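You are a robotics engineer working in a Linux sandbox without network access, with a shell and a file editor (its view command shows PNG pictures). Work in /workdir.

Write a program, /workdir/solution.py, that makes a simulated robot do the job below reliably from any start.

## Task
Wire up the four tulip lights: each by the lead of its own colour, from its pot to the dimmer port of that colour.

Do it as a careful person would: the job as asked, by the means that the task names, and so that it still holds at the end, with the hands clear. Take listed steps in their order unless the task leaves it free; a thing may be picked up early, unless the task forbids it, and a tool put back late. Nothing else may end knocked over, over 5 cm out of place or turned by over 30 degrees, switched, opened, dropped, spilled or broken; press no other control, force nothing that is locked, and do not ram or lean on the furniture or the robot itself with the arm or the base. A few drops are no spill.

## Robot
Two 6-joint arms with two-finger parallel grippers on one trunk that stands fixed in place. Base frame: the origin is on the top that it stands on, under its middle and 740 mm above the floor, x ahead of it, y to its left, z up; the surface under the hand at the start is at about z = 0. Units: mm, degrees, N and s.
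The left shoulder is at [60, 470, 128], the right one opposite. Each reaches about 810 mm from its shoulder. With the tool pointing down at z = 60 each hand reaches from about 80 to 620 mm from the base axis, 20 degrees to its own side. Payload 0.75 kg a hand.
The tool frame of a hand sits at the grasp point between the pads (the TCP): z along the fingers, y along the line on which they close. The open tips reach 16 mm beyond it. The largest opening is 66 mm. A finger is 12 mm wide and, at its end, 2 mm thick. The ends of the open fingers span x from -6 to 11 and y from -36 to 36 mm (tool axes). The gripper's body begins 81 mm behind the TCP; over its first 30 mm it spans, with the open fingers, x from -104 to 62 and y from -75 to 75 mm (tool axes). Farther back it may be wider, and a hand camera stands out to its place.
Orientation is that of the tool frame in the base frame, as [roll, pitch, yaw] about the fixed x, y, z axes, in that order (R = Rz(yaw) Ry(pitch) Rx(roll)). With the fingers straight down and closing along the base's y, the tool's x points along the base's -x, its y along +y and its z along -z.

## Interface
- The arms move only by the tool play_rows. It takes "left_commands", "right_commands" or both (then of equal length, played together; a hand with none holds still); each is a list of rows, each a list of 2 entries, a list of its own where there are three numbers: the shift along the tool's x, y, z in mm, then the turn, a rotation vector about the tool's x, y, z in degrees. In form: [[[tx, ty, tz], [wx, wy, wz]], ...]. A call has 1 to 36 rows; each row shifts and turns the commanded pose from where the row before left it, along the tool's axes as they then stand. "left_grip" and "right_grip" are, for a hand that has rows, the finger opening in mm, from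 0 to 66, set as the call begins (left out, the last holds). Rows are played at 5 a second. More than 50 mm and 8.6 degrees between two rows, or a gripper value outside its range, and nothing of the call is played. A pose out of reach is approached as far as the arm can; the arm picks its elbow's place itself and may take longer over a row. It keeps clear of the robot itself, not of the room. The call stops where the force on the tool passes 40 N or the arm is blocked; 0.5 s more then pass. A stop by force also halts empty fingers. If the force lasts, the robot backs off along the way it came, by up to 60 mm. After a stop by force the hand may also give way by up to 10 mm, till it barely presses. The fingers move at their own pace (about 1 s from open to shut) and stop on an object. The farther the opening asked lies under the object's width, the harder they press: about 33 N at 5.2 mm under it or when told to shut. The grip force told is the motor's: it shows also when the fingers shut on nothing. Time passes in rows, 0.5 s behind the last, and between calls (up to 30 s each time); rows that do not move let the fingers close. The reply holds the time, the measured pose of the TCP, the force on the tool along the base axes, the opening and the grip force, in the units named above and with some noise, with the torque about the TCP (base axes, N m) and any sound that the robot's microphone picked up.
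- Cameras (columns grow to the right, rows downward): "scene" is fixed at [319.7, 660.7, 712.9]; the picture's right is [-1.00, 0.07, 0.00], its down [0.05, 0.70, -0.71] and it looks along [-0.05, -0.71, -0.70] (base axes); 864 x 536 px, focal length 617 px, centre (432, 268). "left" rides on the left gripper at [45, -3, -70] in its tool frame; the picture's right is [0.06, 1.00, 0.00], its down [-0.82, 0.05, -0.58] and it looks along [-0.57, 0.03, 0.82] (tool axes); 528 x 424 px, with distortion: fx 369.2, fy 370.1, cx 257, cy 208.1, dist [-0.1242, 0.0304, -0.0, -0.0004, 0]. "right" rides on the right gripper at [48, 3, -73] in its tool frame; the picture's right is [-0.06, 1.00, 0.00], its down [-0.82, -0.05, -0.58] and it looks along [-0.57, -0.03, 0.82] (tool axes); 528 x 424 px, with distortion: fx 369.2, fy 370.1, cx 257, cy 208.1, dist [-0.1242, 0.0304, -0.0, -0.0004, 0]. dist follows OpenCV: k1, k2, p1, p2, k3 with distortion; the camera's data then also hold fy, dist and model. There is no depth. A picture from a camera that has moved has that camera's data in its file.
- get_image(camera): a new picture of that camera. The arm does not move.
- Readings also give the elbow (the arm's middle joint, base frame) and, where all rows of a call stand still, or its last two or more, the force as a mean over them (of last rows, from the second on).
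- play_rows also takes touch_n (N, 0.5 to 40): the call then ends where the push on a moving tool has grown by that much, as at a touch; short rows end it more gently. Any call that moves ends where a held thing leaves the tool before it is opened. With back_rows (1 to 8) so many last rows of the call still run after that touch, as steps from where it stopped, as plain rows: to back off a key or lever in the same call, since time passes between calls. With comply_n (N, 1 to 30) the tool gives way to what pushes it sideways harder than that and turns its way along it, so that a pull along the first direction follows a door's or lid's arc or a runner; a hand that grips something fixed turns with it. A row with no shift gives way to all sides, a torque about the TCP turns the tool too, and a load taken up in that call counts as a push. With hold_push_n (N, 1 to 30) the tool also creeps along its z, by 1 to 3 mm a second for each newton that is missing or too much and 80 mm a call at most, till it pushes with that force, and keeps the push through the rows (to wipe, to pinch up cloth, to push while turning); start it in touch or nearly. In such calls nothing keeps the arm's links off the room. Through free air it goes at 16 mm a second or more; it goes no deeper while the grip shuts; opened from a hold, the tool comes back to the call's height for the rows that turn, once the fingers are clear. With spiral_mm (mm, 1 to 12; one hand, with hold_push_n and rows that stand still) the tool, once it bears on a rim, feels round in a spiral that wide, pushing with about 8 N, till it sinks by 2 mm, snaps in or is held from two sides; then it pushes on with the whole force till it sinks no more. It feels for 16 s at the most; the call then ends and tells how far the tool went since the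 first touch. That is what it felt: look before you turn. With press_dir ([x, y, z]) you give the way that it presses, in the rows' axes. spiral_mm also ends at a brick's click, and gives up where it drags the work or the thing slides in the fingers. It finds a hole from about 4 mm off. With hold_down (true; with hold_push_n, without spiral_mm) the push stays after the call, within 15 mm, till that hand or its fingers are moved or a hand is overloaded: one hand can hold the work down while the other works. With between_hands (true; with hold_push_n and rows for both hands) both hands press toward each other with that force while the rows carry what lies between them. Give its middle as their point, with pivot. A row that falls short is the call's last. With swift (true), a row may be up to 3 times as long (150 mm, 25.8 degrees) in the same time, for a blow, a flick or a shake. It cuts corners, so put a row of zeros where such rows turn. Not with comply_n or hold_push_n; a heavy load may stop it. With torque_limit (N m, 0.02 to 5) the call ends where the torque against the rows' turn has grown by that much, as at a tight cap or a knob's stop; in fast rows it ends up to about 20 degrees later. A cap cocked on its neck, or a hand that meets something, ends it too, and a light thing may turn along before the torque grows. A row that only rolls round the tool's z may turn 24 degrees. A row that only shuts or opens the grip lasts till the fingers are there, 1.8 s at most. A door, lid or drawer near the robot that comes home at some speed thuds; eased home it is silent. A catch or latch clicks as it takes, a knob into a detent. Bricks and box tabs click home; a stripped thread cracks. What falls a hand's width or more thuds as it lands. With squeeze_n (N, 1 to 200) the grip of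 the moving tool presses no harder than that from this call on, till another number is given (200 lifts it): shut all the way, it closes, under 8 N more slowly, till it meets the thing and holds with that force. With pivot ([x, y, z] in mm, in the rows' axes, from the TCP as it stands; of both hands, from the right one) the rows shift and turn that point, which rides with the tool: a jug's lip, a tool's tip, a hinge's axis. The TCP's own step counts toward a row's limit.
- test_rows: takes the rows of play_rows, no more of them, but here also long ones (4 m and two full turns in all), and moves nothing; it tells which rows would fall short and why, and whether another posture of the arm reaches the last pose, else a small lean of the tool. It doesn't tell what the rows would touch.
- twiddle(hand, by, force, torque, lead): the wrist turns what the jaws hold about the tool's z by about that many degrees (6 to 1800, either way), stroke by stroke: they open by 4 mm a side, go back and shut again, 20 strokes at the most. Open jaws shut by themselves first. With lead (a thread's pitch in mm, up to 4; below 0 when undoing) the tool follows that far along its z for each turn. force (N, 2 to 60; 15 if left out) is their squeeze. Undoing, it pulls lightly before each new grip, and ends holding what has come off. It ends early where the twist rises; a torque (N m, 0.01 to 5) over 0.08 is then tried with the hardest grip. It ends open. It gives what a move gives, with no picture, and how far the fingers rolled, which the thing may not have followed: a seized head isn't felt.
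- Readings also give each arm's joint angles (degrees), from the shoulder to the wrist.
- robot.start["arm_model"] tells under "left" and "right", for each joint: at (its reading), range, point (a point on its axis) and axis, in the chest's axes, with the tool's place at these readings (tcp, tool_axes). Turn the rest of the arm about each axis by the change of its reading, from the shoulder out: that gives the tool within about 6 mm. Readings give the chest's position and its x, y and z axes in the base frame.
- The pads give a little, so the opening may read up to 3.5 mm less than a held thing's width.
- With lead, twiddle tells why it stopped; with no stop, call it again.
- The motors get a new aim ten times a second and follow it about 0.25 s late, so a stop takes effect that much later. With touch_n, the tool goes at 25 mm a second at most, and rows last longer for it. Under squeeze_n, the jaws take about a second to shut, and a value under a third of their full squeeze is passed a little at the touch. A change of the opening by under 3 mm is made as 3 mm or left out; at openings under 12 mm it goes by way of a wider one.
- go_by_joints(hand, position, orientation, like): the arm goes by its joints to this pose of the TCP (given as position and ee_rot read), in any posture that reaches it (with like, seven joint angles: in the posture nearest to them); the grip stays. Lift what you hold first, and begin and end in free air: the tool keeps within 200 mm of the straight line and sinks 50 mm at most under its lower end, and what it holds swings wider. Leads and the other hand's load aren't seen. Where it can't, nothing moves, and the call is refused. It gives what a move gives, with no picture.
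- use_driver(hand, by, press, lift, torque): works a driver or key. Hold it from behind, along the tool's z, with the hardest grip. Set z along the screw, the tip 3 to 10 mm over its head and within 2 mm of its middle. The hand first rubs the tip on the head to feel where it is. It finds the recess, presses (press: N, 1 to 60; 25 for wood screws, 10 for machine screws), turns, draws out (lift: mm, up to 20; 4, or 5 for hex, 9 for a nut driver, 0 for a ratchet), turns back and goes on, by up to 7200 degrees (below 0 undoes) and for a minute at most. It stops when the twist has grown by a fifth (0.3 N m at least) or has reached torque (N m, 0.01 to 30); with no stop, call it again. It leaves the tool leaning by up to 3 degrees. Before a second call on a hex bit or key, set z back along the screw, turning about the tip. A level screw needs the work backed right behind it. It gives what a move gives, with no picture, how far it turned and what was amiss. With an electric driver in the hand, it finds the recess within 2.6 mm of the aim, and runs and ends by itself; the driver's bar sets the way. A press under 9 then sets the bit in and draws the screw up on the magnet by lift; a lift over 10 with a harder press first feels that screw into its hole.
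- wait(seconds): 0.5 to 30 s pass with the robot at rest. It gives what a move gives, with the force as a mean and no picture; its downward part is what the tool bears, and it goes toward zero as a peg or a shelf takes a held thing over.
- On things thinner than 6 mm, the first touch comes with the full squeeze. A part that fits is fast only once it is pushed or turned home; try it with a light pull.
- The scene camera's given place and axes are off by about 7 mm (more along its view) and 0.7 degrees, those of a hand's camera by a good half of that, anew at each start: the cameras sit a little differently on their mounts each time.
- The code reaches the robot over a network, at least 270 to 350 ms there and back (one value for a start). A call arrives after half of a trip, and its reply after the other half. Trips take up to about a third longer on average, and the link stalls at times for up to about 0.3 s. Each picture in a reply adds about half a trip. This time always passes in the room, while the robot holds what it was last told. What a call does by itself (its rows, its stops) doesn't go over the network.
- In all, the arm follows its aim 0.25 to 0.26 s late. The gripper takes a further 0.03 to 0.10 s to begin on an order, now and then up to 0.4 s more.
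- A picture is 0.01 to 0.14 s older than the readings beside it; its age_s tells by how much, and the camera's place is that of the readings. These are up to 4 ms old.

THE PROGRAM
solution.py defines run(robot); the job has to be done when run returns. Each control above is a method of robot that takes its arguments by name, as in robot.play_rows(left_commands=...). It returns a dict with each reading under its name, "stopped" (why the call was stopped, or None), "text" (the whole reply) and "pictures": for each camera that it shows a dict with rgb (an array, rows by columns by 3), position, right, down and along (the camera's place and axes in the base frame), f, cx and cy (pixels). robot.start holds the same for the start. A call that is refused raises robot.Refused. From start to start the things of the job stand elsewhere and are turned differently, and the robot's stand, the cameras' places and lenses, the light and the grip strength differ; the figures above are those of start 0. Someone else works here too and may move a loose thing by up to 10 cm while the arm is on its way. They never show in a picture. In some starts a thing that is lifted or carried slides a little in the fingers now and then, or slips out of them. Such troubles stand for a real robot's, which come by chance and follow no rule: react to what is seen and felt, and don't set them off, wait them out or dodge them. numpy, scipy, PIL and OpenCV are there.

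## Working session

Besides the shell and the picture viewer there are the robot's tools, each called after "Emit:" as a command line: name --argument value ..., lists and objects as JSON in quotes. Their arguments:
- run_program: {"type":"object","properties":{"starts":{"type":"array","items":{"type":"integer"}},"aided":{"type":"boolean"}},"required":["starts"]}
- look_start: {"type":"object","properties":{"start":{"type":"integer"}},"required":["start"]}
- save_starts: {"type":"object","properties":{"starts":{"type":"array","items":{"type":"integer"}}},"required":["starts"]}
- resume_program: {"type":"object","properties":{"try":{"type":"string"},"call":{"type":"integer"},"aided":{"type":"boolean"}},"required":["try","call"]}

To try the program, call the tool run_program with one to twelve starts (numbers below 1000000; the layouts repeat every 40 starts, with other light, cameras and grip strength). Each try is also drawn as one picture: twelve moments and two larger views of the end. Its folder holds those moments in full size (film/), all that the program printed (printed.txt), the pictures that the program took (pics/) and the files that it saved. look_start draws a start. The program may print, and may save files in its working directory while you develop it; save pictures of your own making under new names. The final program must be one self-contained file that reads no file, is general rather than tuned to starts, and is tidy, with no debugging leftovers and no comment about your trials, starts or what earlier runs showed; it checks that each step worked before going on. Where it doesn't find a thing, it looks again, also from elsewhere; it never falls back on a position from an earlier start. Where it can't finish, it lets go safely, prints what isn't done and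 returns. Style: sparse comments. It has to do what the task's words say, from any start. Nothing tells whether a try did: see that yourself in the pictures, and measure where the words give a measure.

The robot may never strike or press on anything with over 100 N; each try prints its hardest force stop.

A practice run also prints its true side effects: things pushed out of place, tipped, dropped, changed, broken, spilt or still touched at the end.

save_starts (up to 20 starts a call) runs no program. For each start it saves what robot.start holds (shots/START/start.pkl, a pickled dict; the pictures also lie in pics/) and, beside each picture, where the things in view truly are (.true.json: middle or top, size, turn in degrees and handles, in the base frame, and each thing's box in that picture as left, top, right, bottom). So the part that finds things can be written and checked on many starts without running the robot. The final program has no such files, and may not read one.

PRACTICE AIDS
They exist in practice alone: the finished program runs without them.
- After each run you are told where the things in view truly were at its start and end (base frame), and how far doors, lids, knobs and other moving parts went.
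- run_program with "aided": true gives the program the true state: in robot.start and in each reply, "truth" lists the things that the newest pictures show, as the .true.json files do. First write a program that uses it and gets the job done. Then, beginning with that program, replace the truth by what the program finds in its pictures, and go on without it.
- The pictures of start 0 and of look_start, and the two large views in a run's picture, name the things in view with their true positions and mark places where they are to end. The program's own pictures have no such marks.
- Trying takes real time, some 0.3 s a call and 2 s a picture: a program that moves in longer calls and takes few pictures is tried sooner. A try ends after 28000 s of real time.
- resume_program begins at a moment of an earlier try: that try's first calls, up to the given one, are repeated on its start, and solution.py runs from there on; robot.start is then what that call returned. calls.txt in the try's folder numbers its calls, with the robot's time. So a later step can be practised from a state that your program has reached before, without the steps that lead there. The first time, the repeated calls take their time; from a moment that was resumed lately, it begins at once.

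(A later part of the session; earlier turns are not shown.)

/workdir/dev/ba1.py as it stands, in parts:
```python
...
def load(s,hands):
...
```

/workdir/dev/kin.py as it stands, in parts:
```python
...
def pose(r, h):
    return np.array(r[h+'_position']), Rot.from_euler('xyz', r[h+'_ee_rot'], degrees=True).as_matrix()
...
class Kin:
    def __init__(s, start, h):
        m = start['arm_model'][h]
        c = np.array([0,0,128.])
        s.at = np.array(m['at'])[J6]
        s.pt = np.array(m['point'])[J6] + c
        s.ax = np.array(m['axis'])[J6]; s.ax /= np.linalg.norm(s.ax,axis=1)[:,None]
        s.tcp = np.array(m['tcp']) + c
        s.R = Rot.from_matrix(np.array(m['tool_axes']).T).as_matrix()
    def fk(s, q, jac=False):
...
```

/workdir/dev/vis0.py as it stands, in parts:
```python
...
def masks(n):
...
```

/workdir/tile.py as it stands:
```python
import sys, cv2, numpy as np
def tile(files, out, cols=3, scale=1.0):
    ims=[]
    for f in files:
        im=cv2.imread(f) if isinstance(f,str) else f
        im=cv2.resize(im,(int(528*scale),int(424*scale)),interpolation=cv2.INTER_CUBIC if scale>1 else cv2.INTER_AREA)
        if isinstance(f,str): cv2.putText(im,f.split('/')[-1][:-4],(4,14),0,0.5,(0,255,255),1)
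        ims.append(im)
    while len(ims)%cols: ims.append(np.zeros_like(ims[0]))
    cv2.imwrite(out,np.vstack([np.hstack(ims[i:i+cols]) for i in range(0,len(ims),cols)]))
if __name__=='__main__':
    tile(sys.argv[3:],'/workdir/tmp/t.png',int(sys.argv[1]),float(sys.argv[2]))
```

```bash
cd /workdir; mkdir -p src; cat > src/a_geometry.py <<'E'
"""Wires each tulip light's pot to the dimmer port of its colour.

All places are in the row frame: the base axes, with the origin on the table under the middle
of the dimmer's front. The sockets face -x. Units are mm and degrees.
"""
import cv2
import numpy as np
from scipy import ndimage
from scipy.optimize import least_squares
from scipy.spatial.transform import Rotation

COLOURS = ('red', 'yellow', 'blue', 'white')
X, Y, Z = np.eye(3)

SOCKETS = np.array([[0, y, 44.] for y in (250, 155, 63, 21, -21, -63, -155, -250)])
POTS, PORTS = (0, 1, 6, 7), (2, 3, 4, 5)
HOLE_RADIUS = 3.7

# A plug along its axis, from the middle of its body: (from, radius there, to, radius there).
BODY = (-14.5, 7., 14.5, 7.)
BOOT = (-26., 3., -14.5, 4.5)
PIN_END = 22.5

# The edge that ends a finger, in the tool frame.
FINGER_END = np.array([4., 0, 16.5])
FINGER_HALF_WIDTH = 5.
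OPEN = 66.


def turn(vector):
    """Rotation matrices for rotation vectors in degrees."""
    w = np.radians(np.asarray(vector, float))
    angle = np.sqrt((w*w).sum(-1))[..., None, None] + 1e-12
    k = np.zeros(w.shape + (3,))
    k[..., 0, 1], k[..., 0, 2], k[..., 1, 2] = -w[..., 2], w[..., 1], -w[..., 0]
    k = (k - np.swapaxes(k, -1, -2))/angle
    return np.eye(3) + np.sin(angle)*k + (1 - np.cos(angle))*(k @ k)


def turn_vector(matrix):
    return Rotation.from_matrix(matrix).as_rotvec(degrees=True)


def attitude(heading, tilt, lean=0.):
    """Tool axes with the fingers tilted toward the heading and the hand leaning about it."""
    return turn(Z*heading) @ turn(X*lean) @ turn(-Y*tilt) @ np.diag([-1., 1, -1])


def direction(heading, rise=0.):
    return turn(Z*heading) @ turn(-Y*rise) @ X


def unit(v):
    return v/np.linalg.norm(v, axis=-1, keepdims=True)


def wrap(angle):
    return (angle + 180) % 360 - 180


class Chain:
    """Nominal kinematics of one arm, in the base frame."""
    JOINTS = [0, 1, 3, 4, 5, 6]

    def __init__(self, model, chest):
        self.at = np.array(model['at'])[self.JOINTS]
        self.range = np.array(model['range'])[self.JOINTS]
        self.points = np.array(model['point'])[self.JOINTS] + chest
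        self.axes = unit(np.array(model['axis'])[self.JOINTS])
        self.tcp = np.array(model['tcp']) + chest
        self.tool = Rotation.from_matrix(np.array(model['tool_axes']).T).as_matrix()

    def forward(self, q):
        """Tool place and axes, then the joints' points and axes, for one or many postures."""
        steps = turn(self.axes*(q - self.at)[..., None])
        R = np.broadcast_to(np.eye(3), q.shape[:-1] + (3, 3))
        shift, points, axes = 0, [], []
        for i in range(6):
            points.append(R @ self.points[i] + shift)
            axes.append(R @ self.axes[i])
            R = R @ steps[..., i, :, :]
            shift = points[-1] - R @ self.points[i]
        return R @ self.tcp + shift, R @ self.tool, np.stack(points, -2), np.stack(axes, -2)

    def inverse(self, p, R, q):
        """The posture near q that gives this tool pose, or None."""
        for _ in range(40):
            here, axes_here, points, axes = self.forward(q)
            miss = np.r_[(p - here)/5, turn_vector(R @ axes_here.T)]
            if np.abs(miss).max() < 1e-3:
                return q
            J = np.vstack([np.radians(np.cross(axes, here - points).T)/5, axes.T])
            step = np.linalg.solve(J.T @ J + 1e-5*np.eye(6), J.T @ miss)
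            q = q + step*min(1, 20/np.abs(step).max())
        return None

E
cat > src/b_vision.py <<'E'

class View:
    """A hand camera's picture, balanced so that the table is white, and the camera's pose."""

    def __init__(self, picture):
        self.focal = np.array([picture['f'], picture.get('fy', picture['f'])])
        self.centre = np.array([picture['cx'], picture['cy']])
        self.dist = np.array(picture.get('dist', np.zeros(5)), float)
        self.position, self.axes = np.zeros(3), np.eye(3)
        rgb = picture['rgb'].astype(np.float32)
        few = cv2.GaussianBlur(rgb, (0, 0), 2)[::4, ::4].reshape(-1, 3)
        top = few.max(1)
        pale = np.ptp(few, axis=1) <= max(.25, np.percentile(np.ptp(few, axis=1)/(top + 1), 10))*(top + 1)
        pale &= top >= np.percentile(top[pale], 80)
        self.rgb = cv2.GaussianBlur(rgb/np.maximum(np.median(few[pale], axis=0), 1), (0, 0), .7)
        hue, sat, self.value = cv2.split(cv2.cvtColor(self.rgb, cv2.COLOR_RGB2HSV))
        chroma = sat*self.value
        self.masks = {
            'red': ((hue > 335) | (hue < 6)) & (sat > .4) & (chroma > .12),
            'yellow': (hue > 36) & (hue < 68) & (sat > .4) & (chroma > .15),
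            'blue': (hue > 203) & (hue < 248) & (sat > .34) & (chroma > .11),
            'white': (sat < .22) & (self.value > .48),
            'clay': (hue > 8) & (hue < 32) & (sat > .36) & (chroma > .09),
            'dark': (self.value < .36) & (chroma < .12)}

    def channel(self, colour):
        """A picture that is high on things of this colour."""
        r, g, b = cv2.split(self.rgb)
        return {'red': r - g, 'clay': r - b, 'yellow': (r + g)/2 - b, 'blue': b - r,
                'white': np.minimum(r, b), 'dark': -self.value}[colour]

    def pixels(self, local):
        a = local[..., :2]/np.maximum(local[..., 2:], 1)
        r2 = np.minimum((a*a).sum(-1, keepdims=True), 2)
        return a*(1 + self.dist[0]*r2 + self.dist[1]*r2*r2)*self.focal + self.centre

    def project(self, points):
        return self.pixels((points - self.position) @ self.axes)

    def local_ray(self, uv):
        seen = a = (np.asarray(uv, float) - self.centre)/self.focal
        for _ in range(8):
            r2 = (a*a).sum(-1, keepdims=True)
            a = seen/(1 + self.dist[0]*r2 + self.dist[1]*r2*r2)
        return np.concatenate([a, np.ones(a.shape[:-1] + (1,))], -1)

    def meet(self, uv, axis, level):
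        """Where a pixel's ray crosses the plane on which that coordinate has this level."""
        ray = self.axes @ self.local_ray(uv)
        return self.position + ray*(level - self.position[axis])/ray[axis]


def sample(image, uv, outside=0.):
    uv = np.asarray(uv, np.float32)
    flat = uv.reshape(-1, uv.shape[-2], 2) if uv.ndim > 1 else uv.reshape(1, 1, 2)
    values = cv2.remap(np.asarray(image, np.float32), flat, None, cv2.INTER_LINEAR, borderValue=outside)
    return values.reshape(uv.shape[:-1])


def find_edges(image, uv, normals, reach):
    """How far along each normal the image falls most steeply, and how steeply."""
    steps = np.arange(-reach - 1.5, reach + 1.6, .5)
    profile = sample(image, uv[:, None] + normals[:, None]*steps[:, None], np.nan)
    fall = np.nan_to_num(profile[:, :-4] - profile[:, 4:])
    steps = steps[2:-2]
    best = (fall*(1 - .4*(steps/reach)**2))[:, 1:-1].argmax(1) + 1
    a, b, c = (fall[np.arange(len(uv)), best + k] for k in (-1, 0, 1))
    return steps[best] + .5*np.clip((c - a)/np.maximum(2*(2*b - a - c), 1e-6), -1, 1), b


def find_holes(view):
    """Empty sockets as (colour around the hole, pixel, radius in pixels)."""
    holes = []
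    for colour in COLOURS + ('clay',):
        contours, tree = cv2.findContours(view.masks[colour].astype(np.uint8), cv2.RETR_CCOMP,
                                          cv2.CHAIN_APPROX_NONE)
        for contour, (_, _, _, parent) in zip(contours, tree[0] if contours else []):
            if parent < 0 or len(contour) < 10:
                continue
            centre, size, angle = cv2.fitEllipse(contour)
            area, around = cv2.contourArea(contour), cv2.contourArea(contours[parent])
            if not .4*max(size) < min(size) < 60 or abs(area/(np.prod(size)*np.pi/4) - 1) > .2:
                continue
            if colour != 'clay' and around > 40*area or around < 3*area:
                continue
            hole = hole_centre(view, colour, np.array(centre), np.array(size)/2 + 1, angle)
            if hole is not None:
                holes.append(hole)
    return holes


def hole_centre(view, colour, centre, radii, angle):
    span = int(1.6*radii.max() + 1)
    grid = np.stack(np.meshgrid(*[np.arange(-span, span + 1)]*2), -1) + centre.round()
    away = np.linalg.norm((grid - centre) @ turn(Z*angle)[:2, :2]/radii, axis=-1)
    tone = sample(view.channel(colour), grid, np.nan)
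    if np.isnan(tone).any() or sample(view.value, centre) > .55:
        return None
    rim, core = np.median(tone[(away > 1.15) & (away < 1.6)]), np.median(tone[away < .6])
    if rim - core < .05:
        return None
    weight = np.clip(((rim - tone)/(rim - core) - .15)/.7, 0, 1)*(away < 1.25)
    middle = (grid*weight[..., None]).sum((0, 1))/weight.sum()
    return colour, middle, np.sqrt(weight.sum()/np.pi*radii.max()/radii.min())


class Plug:
    """A plug's pose: the middle of its body and the way that its pin points."""

    def __init__(self, colour, middle, heading, rise=0., score=0.):
        self.colour, self.middle, self.heading, self.rise = colour, np.array(middle, float), wrap(heading), rise
        self.score = score

    @property
    def axis(self):
        return direction(self.heading, self.rise)

    def along(self, distance):
        return self.middle + self.axis*distance

    def changed(self, change):
        """Shifted along, across and up, then turned and raised."""
        return Plug(self.colour, self.middle + turn(Z*self.heading) @ change[:3],
                    self.heading + change[3], self.rise + change[4], self.score)

    def place(self, points):
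        return points @ (turn(Z*self.heading) @ turn(-Y*self.rise)).T + self.middle

    def outline(self, view, part, count):
        """Points of the plug on a part's silhouette, outward normals in the picture, the silhouette."""
        angles = np.linspace(0, 2*np.pi, 48, endpoint=False)
        ring = np.c_[0*angles, np.cos(angles), np.sin(angles)]
        points = np.vstack([ring*part[1] + X*part[0], ring*part[3] + X*part[2]])
        uv = view.project(self.place(points)).astype(np.float32)
        order = cv2.convexHull(uv, returnPoints=False)[:, 0]
        order = np.r_[order, order[0]]
        sides = np.diff(uv[order], axis=0)
        length = np.r_[0, np.cumsum(np.linalg.norm(sides, axis=1))]
        at = (np.arange(count) + .5)/count*length[-1]
        normals = unit(sides[np.searchsorted(length, at) - 1] @ [[0, -1.], [1, 0]])
        return np.stack([np.interp(at, length, c) for c in points[order].T], 1), normals, uv[order]


def inside(polygon, uv, margin=0.):
    return np.array([cv2.pointPolygonTest(polygon, (float(u), float(v)), True) > -margin for u, v in uv])


def plug_edges(view, plug, hidden, reach):
    """For each visible outline point: the point, its normal, the edge found, a weight, its part."""
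    parts = [plug.outline(view, BODY, 72), plug.outline(view, BOOT, 36)]
    boot_in_front = (view.position - plug.along(BODY[0])) @ plug.axis < 0
    found = []
    for k, (points, normals, _) in enumerate(parts):
        uv = view.project(plug.place(points))
        keep = sample(hidden, uv, 1.) < .5
        if k == (0 if boot_in_front else 1):
            keep &= ~inside(parts[1 - k][2], uv, 2)
        offset, strength = find_edges(view.channel('dark' if k else plug.colour), uv, normals, reach)
        weight = np.clip(strength/(.04 if plug.colour == 'white' and not k else .08) - .3, 0, 1)
        found.append([a[keep] for a in (points, normals, uv + normals*offset[:, None], weight, np.full(len(uv), k))])
    return [np.concatenate(a) for a in zip(*found)]


def fit_plug(view, guess, spread, hidden, reach=3.):
    """Fits a plug's outline to the picture; spread is how far each of its five measures may be off."""
    scale = view.focal[0]/np.linalg.norm(guess.middle - view.position)
    change = np.zeros(5)
    for mm in (reach, reach, .6*reach, 1., .7):
        points, normals, edges, weight, part = plug_edges(view, guess.changed(change), hidden, max(2., mm*scale))
        if len(points) < 30:
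            return guess.changed(change*0)

        def miss(c):
            return ((view.project(guess.changed(c).place(points)) - edges)*normals).sum(1)

        for _ in range(3):
            error = miss(change)
            J = np.stack([(miss(change + d*.05) - error)/.05 for d in np.eye(5)], 1)
            w = .3*weight/(1 + (error/max(.7, .25*mm*scale))**2)
            prior = 1/np.square(spread)
            change = change - np.linalg.solve(J.T @ (J*w[:, None]) + np.diag(prior), J.T @ (w*error) + prior*change)
    plug = guess.changed(change)
    good = weight*(np.abs(miss(change)) < max(1., .4*scale))
    agree = [good[part == k].sum()/max((part == k).sum(), least) for k, least in ((0, 40), (1, 16))]
    line = np.linspace(0, 1, 8)[:, None]
    body = sample(view.masks[plug.colour], view.project(plug.along(-8 + 18*line) + 4*Z)).mean()
    boot = sample(view.masks['dark'], view.project(plug.along(-22 + 4*line) + Z)).mean()
    plug.score = float(np.sqrt(agree[0]*agree[1])*min(1, body + .35)*min(1, boot + .35))
    return plug


def top_view(view, low, high, level=7.):
    """Pixels of a grid of 1 mm over the table, rows along x and columns along y."""
    x, y = np.meshgrid(np.arange(low[0], high[0]), np.arange(low[1], high[1]), indexing='ij')
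    return view.project(np.dstack([x, y, np.full(x.shape, level)]))


def patch_mean(image, heading, along, across):
    """At each place, the image's mean over strips fixed to a plug that lies there."""
    a, b = np.meshgrid(*[np.arange(-34., 35)]*2, indexing='ij')
    c, s = direction(heading)[:2]
    u, v = a*c + b*s, np.abs(b*c - a*s)
    kernel = ((u >= along[0]) & (u <= along[1]) & (v >= across[0]) & (v <= across[1])).astype(np.float32)
    return cv2.filter2D(image, -1, kernel/kernel.sum(), borderType=cv2.BORDER_CONSTANT)


def find_plugs(view, hidden):
    """The plugs that lie on the table in this view."""
    low = np.round(view.position[:2] - [1.2*view.position[2] + 20, 1.7*view.position[2]])
    low[0] = max(low[0], -460)
    high = np.array([min(30, low[0] + 3.4*view.position[2]), low[1] + 3.4*view.position[2]])
    if high[0] - low[0] < 60:
        return []
    uv = top_view(view, low, high)
    free = 1 - sample(hidden, uv, 1.)
    maps = {c: sample(view.masks[c], uv)*free for c in COLOURS + ('dark',)}
    bright = sample(view.channel('white'), uv)
    scores = {c: np.zeros(free.shape, np.float32) for c in COLOURS}
    headings = {c: np.zeros(free.shape) for c in COLOURS}
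    for heading in range(0, 360, 10):
        boot = patch_mean(maps['dark'], heading, (-24, -17), (0, 2.6))
        boot -= patch_mean(maps['dark'], heading, (-27, -18), (7, 10))
        for c in COLOURS:
            body = patch_mean(maps[c], heading, (-11, 12), (0, 5.5))
            if c == 'white':
                lift = patch_mean(bright, heading, (-10, 10), (0, 4.5)) - patch_mean(bright, heading, (-10, 10), (8, 11))
                body = body**2*np.clip(.45 + 2.5*lift, 0, 1)
            else:
                body -= .7*patch_mean(maps[c], heading, (-11, 12), (10, 13))
            score = np.maximum(body, 0)*boot
            headings[c][score > scores[c]] = heading
            scores[c] = np.maximum(scores[c], score)
    fits = []
    for c in COLOURS:
        for _ in range(8 if c == 'white' else 4):
            i, j = np.unravel_index(scores[c].argmax(), free.shape)
            if scores[c][i, j] < .2:
                break
            cv2.circle(scores[c], (int(j), int(i)), 6, 0, -1)
            guess = Plug(c, [low[0] + i, low[1] + j, 7], headings[c][i, j])
            fits.append(fit_plug(view, guess, (5, 5, .6, 12, 2), hidden))
    plugs = []
    for plug in sorted(fits, key=lambda p: -p.score - .2*(p.colour != 'white')):
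        if plug.score > .4 and not any(overlap(plug, other) for other in plugs):
            plugs.append(plug)
    return plugs


def overlap(a, b):
    line = np.array([[-21.], [-10], [0], [10], [19]])
    return np.linalg.norm(a.along(line)[:, None, :2] - b.along(line)[:, :2], axis=-1).min() < 6.5

E
cat > dev/t_plug.py <<'E'
import sys,pickle,json,time
sys.path.insert(0,'.')
exec(open('src/a_geometry.py').read());exec(open('src/b_vision.py').read())
exec(open('dev/draw.py').read())
from tile import tile
np.set_printoptions(precision=1,suppress=True,linewidth=200)
Xs,x,V=pickle.load(open('tmp/V30.pkl','rb'))
org=Xs[2:6].mean(0)-[0,0,44]
T={}
for c in ['scene','left','right']:
    for t in json.load(open(f'shots/30/pics/000_{c}.true.json'))['things']:
        if 'plug' in t['name']: T[tuple(t['centre'])]=t
ims=[]
for h in ('left','right'):
    vs=[]
    for hh,c,R,p in V:
        if hh==h: v=View(p);v.position=c-org;v.axes=R;vs.append(v)
    vs=vs[:23]
    fing=ndimage.binary_dilation(np.max([v.value for v in vs],0)<.55,iterations=3)
    for v in vs:
        t0=time.time()
        uv=np.stack(np.meshgrid(np.arange(528),np.arange(424)),-1)
        ray=v.local_ray(uv)@v.axes.T
        far=v.position[0]+ray[...,0]*(7-v.position[2])/np.minimum(ray[...,2],-1e-3)>12
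        P=find_plugs(v,fing|far)
        o=[]
        for p in P:
            t=min(T.values(),key=lambda t:np.linalg.norm(p.middle+org-t['centre']))
            d=turn(Z*p.heading).T@(p.along(-1.75)+org-t['centre']-[4,-7,0])
            o.append(f"{p.colour[0]}{'' if t['name'][0]==p.colour[0] else '!!'}{d} {wrap(p.heading-t['yaw']-90):.1f} r{p.rise:.1f} s{p.score:.2f}")
        print(h,round(time.time()-t0,1),*o,sep=' | ')
        ims.append(draw(v,P))
tile(ims[:6]+ims[23:29],'tmp/t.png',4,0.9)
E
cat > dev/draw.py <<'E'
def draw(v,P=(),holes=(),k=2):
    im=np.clip(v.rgb[:,:,::-1]*190,0,255).astype(np.uint8)
    im=cv2.resize(im,None,fx=k,fy=k,interpolation=cv2.INTER_CUBIC)
    for p in P:
        for part in (BODY,BOOT,(BODY[2],2.75,PIN_END,2.75)):
            poly=p.outline(v,part,8)[2]
            cv2.polylines(im,[np.int32((poly*k+(k-1)/2)*8)],True,(0,255,0),1,cv2.LINE_AA,3)
        u=v.project(p.middle)*k
        cv2.putText(im,f'{p.colour[0]}{p.score:.2f}',(int(u[0])+15*k,int(u[1])),0,.4*k,(255,0,255),2)
    for c,u,r in holes: cv2.circle(im,tuple(np.int32(u*k)),int(r*k+5),(0,255,0),1)
    return im
E
python3 dev/t_plug.py
```

```text
left | 6.1 | r[-0.2  4.9 -0.2] -0.4 r-0.5 s0.78 | r[-0.3  4.1 -0.2] 0.3 r-0.3 s0.77 | w[-0.   5.1 -0.2] -1.0 r-0.8 s0.84 | w[-0.3  4.7 -0.2] -1.4 r-0.9 s0.70
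left | 3.8 | w[-0.7  5.6 -0.2] -3.0 r-1.8 s0.83 | w[ 1.   4.7 -0.6] -3.6 r-3.2 s0.49
left | 4.3 | w[ 0.2  5.1 -0.3] -3.0 r-2.0 s0.74
left | 4.0 | w[ 0.1  5.3 -0.4] -4.1 r-3.3 s0.79 | w[ 2.4  5.2 -0.2] 1.1 r-0.6 s0.67
left | 4.4 | y[-3.6  5.5 -0.3] -0.4 r-0.2 s0.78 | w[-1.3  5.2 -0.3] -1.0 r-0.9 s0.78 | w[-1.2  4.7 -0.3] 0.8 r-0.9 s0.62
left | 3.8 | w[ 1.6  5.9 -0.1] 2.3 r1.1 s0.72
left | 4.6 | y[-3.4  5.5 -0.1] -1.9 r-0.2 s0.86 | r[ 1.1  3.8 -0.4] 1.7 r-1.6 s0.74 | r[ 1.2  4.8 -0.3] 0.6 r-1.8 s0.73 | w[-0.   5.  -0.3] -3.4 r-1.5 s0.76 | w[-0.3  4.4 -0.3] -1.7 r-1.1 s0.70
left | 4.4 | y[-2.7  5.  -0.3] -0.1 r-0.9 s0.78 | y[-2.6  4.8 -0.3] -1.1 r0.4 s0.76 | w[ 2.7  3.9 -0.2] -0.2 r-0.1 s0.69 | w[ 0.7  4.6 -0.3] -0.7 r-2.5 s0.63
left | 4.4 | w[-0.1  4.9 -0.4] -2.8 r-1.6 s0.85 | w[-0.8  4.4 -0.2] -1.6 r-1.0 s0.66
left | 4.1 | y[ 0.3  5.2 -0.3] -0.4 r-0.1 s0.82 | w[ 1.   4.  -0.3] 1.1 r-3.7 s0.66 | w[ 0.7  4.6 -0.3] -1.9 r-3.0 s0.63
left | 4.6 | r[-1.1  2.9 -0.3] 2.4 r-1.6 s0.89 | r[-0.3  4.1 -0.3] 1.8 r-1.4 s0.71 | w[-1.   4.5 -0.3] -1.2 r-0.7 s0.75 | w[-1.1  4.1 -0.3] 0.5 r-0.8 s0.69
left | 4.6 | r[ 0.3  3.2 -0.3] 1.1 r-0.2 s0.82 | r[ 0.9  4.3 -0.2] 1.5 r-0.4 s0.81 | w[-1.3  4.7 -0.3] -1.3 r-0.6 s0.75 | w[-0.6  4.3 -0.3] -0.7 r-1.4 s0.64
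left | 4.4 | w[ 2.1  4.1 -0.1] -0.9 r-0.0 s0.77 | w[-0.2  4.9 -0.3] -2.4 r-2.5 s0.63
left | 4.4 | w[ 2.7  4.9 -0.4] -0.3 r0.0 s0.75
left | 4.2 | w[-0.6  5.7 -0.3] -3.0 r-1.7 s0.64
left | 6.3 | r[ 0.7  4.1 -0.3] 0.5 r-1.3 s0.76 | r[ 0.7  5.1 -0.2] -0.5 r-1.2 s0.76 | w[-0.1  4.9 -0.3] -1.4 r-1.5 s0.83
left | 4.1 | r[-1.5  4.2 -0.3] 1.0 r-1.4 s0.71 | r[ 0.5  4.9 -0.4] -0.9 r-2.3 s0.69 | w[ 0.1  4.9 -0.3] -3.8 r-2.7 s0.78
left | 4.0 | w[-1.8  5.1 -0.3] -0.8 r-0.4 s0.63
left | 4.3
left | 4.2 | r[ 0.4  4.1 -0.4] -1.8 r-3.6 s0.65
left | 4.6 | r[ 0.2  5.3 -0.3] -0.8 r-2.5 s0.70 | r[ 0.1  4.4 -0.4] 1.7 r-2.3 s0.69 | w[-1.4  5.7 -0.2] -2.2 r-1.2 s0.82
left | 4.0 | w[-0.8  5.  -0.3] -2.4 r-1.3 s0.58 | w[34.5 -8.2 -0. ] -169.5 r0.2 s0.41
left | 4.0 | y[-2.9  4.9 -0.5] -0.4 r-0.4 s0.80 | w[ 3.7  5.3 -0.3] 2.0 r0.6 s0.66
right | 6.5 | y[-3.   4.8 -0.2] 1.0 r-1.0 s0.81 | b[-0.7  4.4 -0.2] -1.8 r0.2 s0.80 | y[-3.1  4.3 -0.2] -1.7 r-0.2 s0.74 | w[ 0.4  4.1 -0.2] -0.3 r-0.3 s0.77
right | 4.0 | b[ 0.2  4.3 -0.3] -2.0 r-3.7 s0.79 | y[-2.2  4.5 -0.3] 2.9 r-0.8 s0.78 | y[-2.4  5.  -0.5] 1.8 r-0.8 s0.64
right | 3.6 | y[-3.1  4.6 -0.4] 0.9 r0.2 s0.68
right | 3.7 | w[-1.3  4.2 -0.3] -1.0 r-0.7 s0.71
right | 3.7 | b[ 2.4  4.6 -0.2] -0.4 r0.1 s0.78 | y[-3.2  4.4 -0.4] 1.4 r-0.1 s0.76 | y[-3.4  5.1 -0.4] 1.2 r-0.4 s0.70
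right | 3.7 | w[ 0.2  4.5 -0.2] -2.6 r-2.0 s0.65 | w[ 2.9  4.7 -0.2] 2.3 r-1.2 s0.54
right | 3.7 | y[-1.5  5.1 -0.4] -1.9 r-3.4 s0.64 | y[-1.2  5.  -0.4] 1.5 r-1.8 s0.53
right | 3.7 | w[-0.5  5.1 -0.3] -1.2 r-0.7 s0.65 | w[ 2.6  4.3 -0.3] -0.8 r0.0 s0.64
right | 1.3
right | 3.6 | y[-3.9  4.9 -0.4] 1.3 r0.3 s0.71 | y[-1.7  4.8 -0.2] -1.1 r-1.4 s0.56
right | 5.5 | y[-2.6  4.4 -0.2] 2.3 r-0.5 s0.82 | y[-2.9  4.9 -0.3] 1.8 r-0.7 s0.80 | b[ 0.6  4.2 -0.3] -1.0 r-1.3 s0.79 | w[37.5  2.2 -0.1] 164.1 r-0.2 s0.45
right | 3.6 | w[ 0.6  4.3 -0.3] -0.7 r-3.4 s0.54
right | 4.8 | y[-3.8  5.2 -0.3] -1.3 r-0.4 s0.73 | w[-1.6  5.3 -0.2] -1.8 r-0.7 s0.71 | w[-1.5  4.5 -0.3] -1.5 r-0.4 s0.62
right | 4.5 | b[-0.7  4.7 -0.4] -3.8 r-3.2 s0.88 | y[-3.2  4.5 -0.2] 1.9 r-0.6 s0.73 | y[-1.7  5.4 -0.4] 2.1 r-3.0 s0.67
right | 4.2 | w[ 0.   4.9 -0.5] -3.9 r-3.0 s0.64 | w[ 1.1  4.1 -0.4] -1.3 r-3.2 s0.55
right | 4.5 | y[-3.8  5.6 -0.1] -2.5 r-0.1 s0.73 | w[-0.2  5.3 -0.4] -4.5 r-1.8 s0.74 | w[-1.6  4.9 -0.3] -1.6 r-0.7 s0.55
right | 4.0 | w[-0.2  5.4 -0.1] -3.8 r-2.2 s0.62 | w[ 1.7  5.2 -0.2] 0.8 r-1.6 s0.48
right | 4.3 | r[-0.1  4.7 -0.6] 3.3 r-3.4 s0.60
right | 4.6 | b[-0.6  4.1 -0.3] -2.2 r-4.1 s0.84 | y[-2.8  3.7 -0.2] 1.9 r-0.9 s0.73 | y[-3.1  4.3 -0.3] 1.8 r-0.9 s0.71
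right | 3.9 | r[-1.4  3.9 -0.4] 2.6 r-1.3 s0.60 | w[-1.7  5.2 -0.2] -1.9 r-0.1 s0.66 | w[ 1.3  4.2 -0.4] -2.4 r-2.7 s0.55
right | 4.3 | y[-4.2  5.8 -0.2] -1.5 r-0.5 s0.79 | r[-1.5  4.1 -0.3] 3.5 r-1.3 s0.64 | w[-1.5  5.2 -0.2] -1.2 r-0.7 s0.72 | w[-1.1  5.6 -0.2] 2.3 r-0.5 s0.62
right | 4.6 | y[-3.4  4.8 -0.3] 0.5 r-0.2 s0.77 | w[ 2.1  3.3 -0.2] -0.1 r-0.1 s0.63
right | 4.9 | w[-1.   4.9 -0.3] -1.6 r-0.6 s0.70
```

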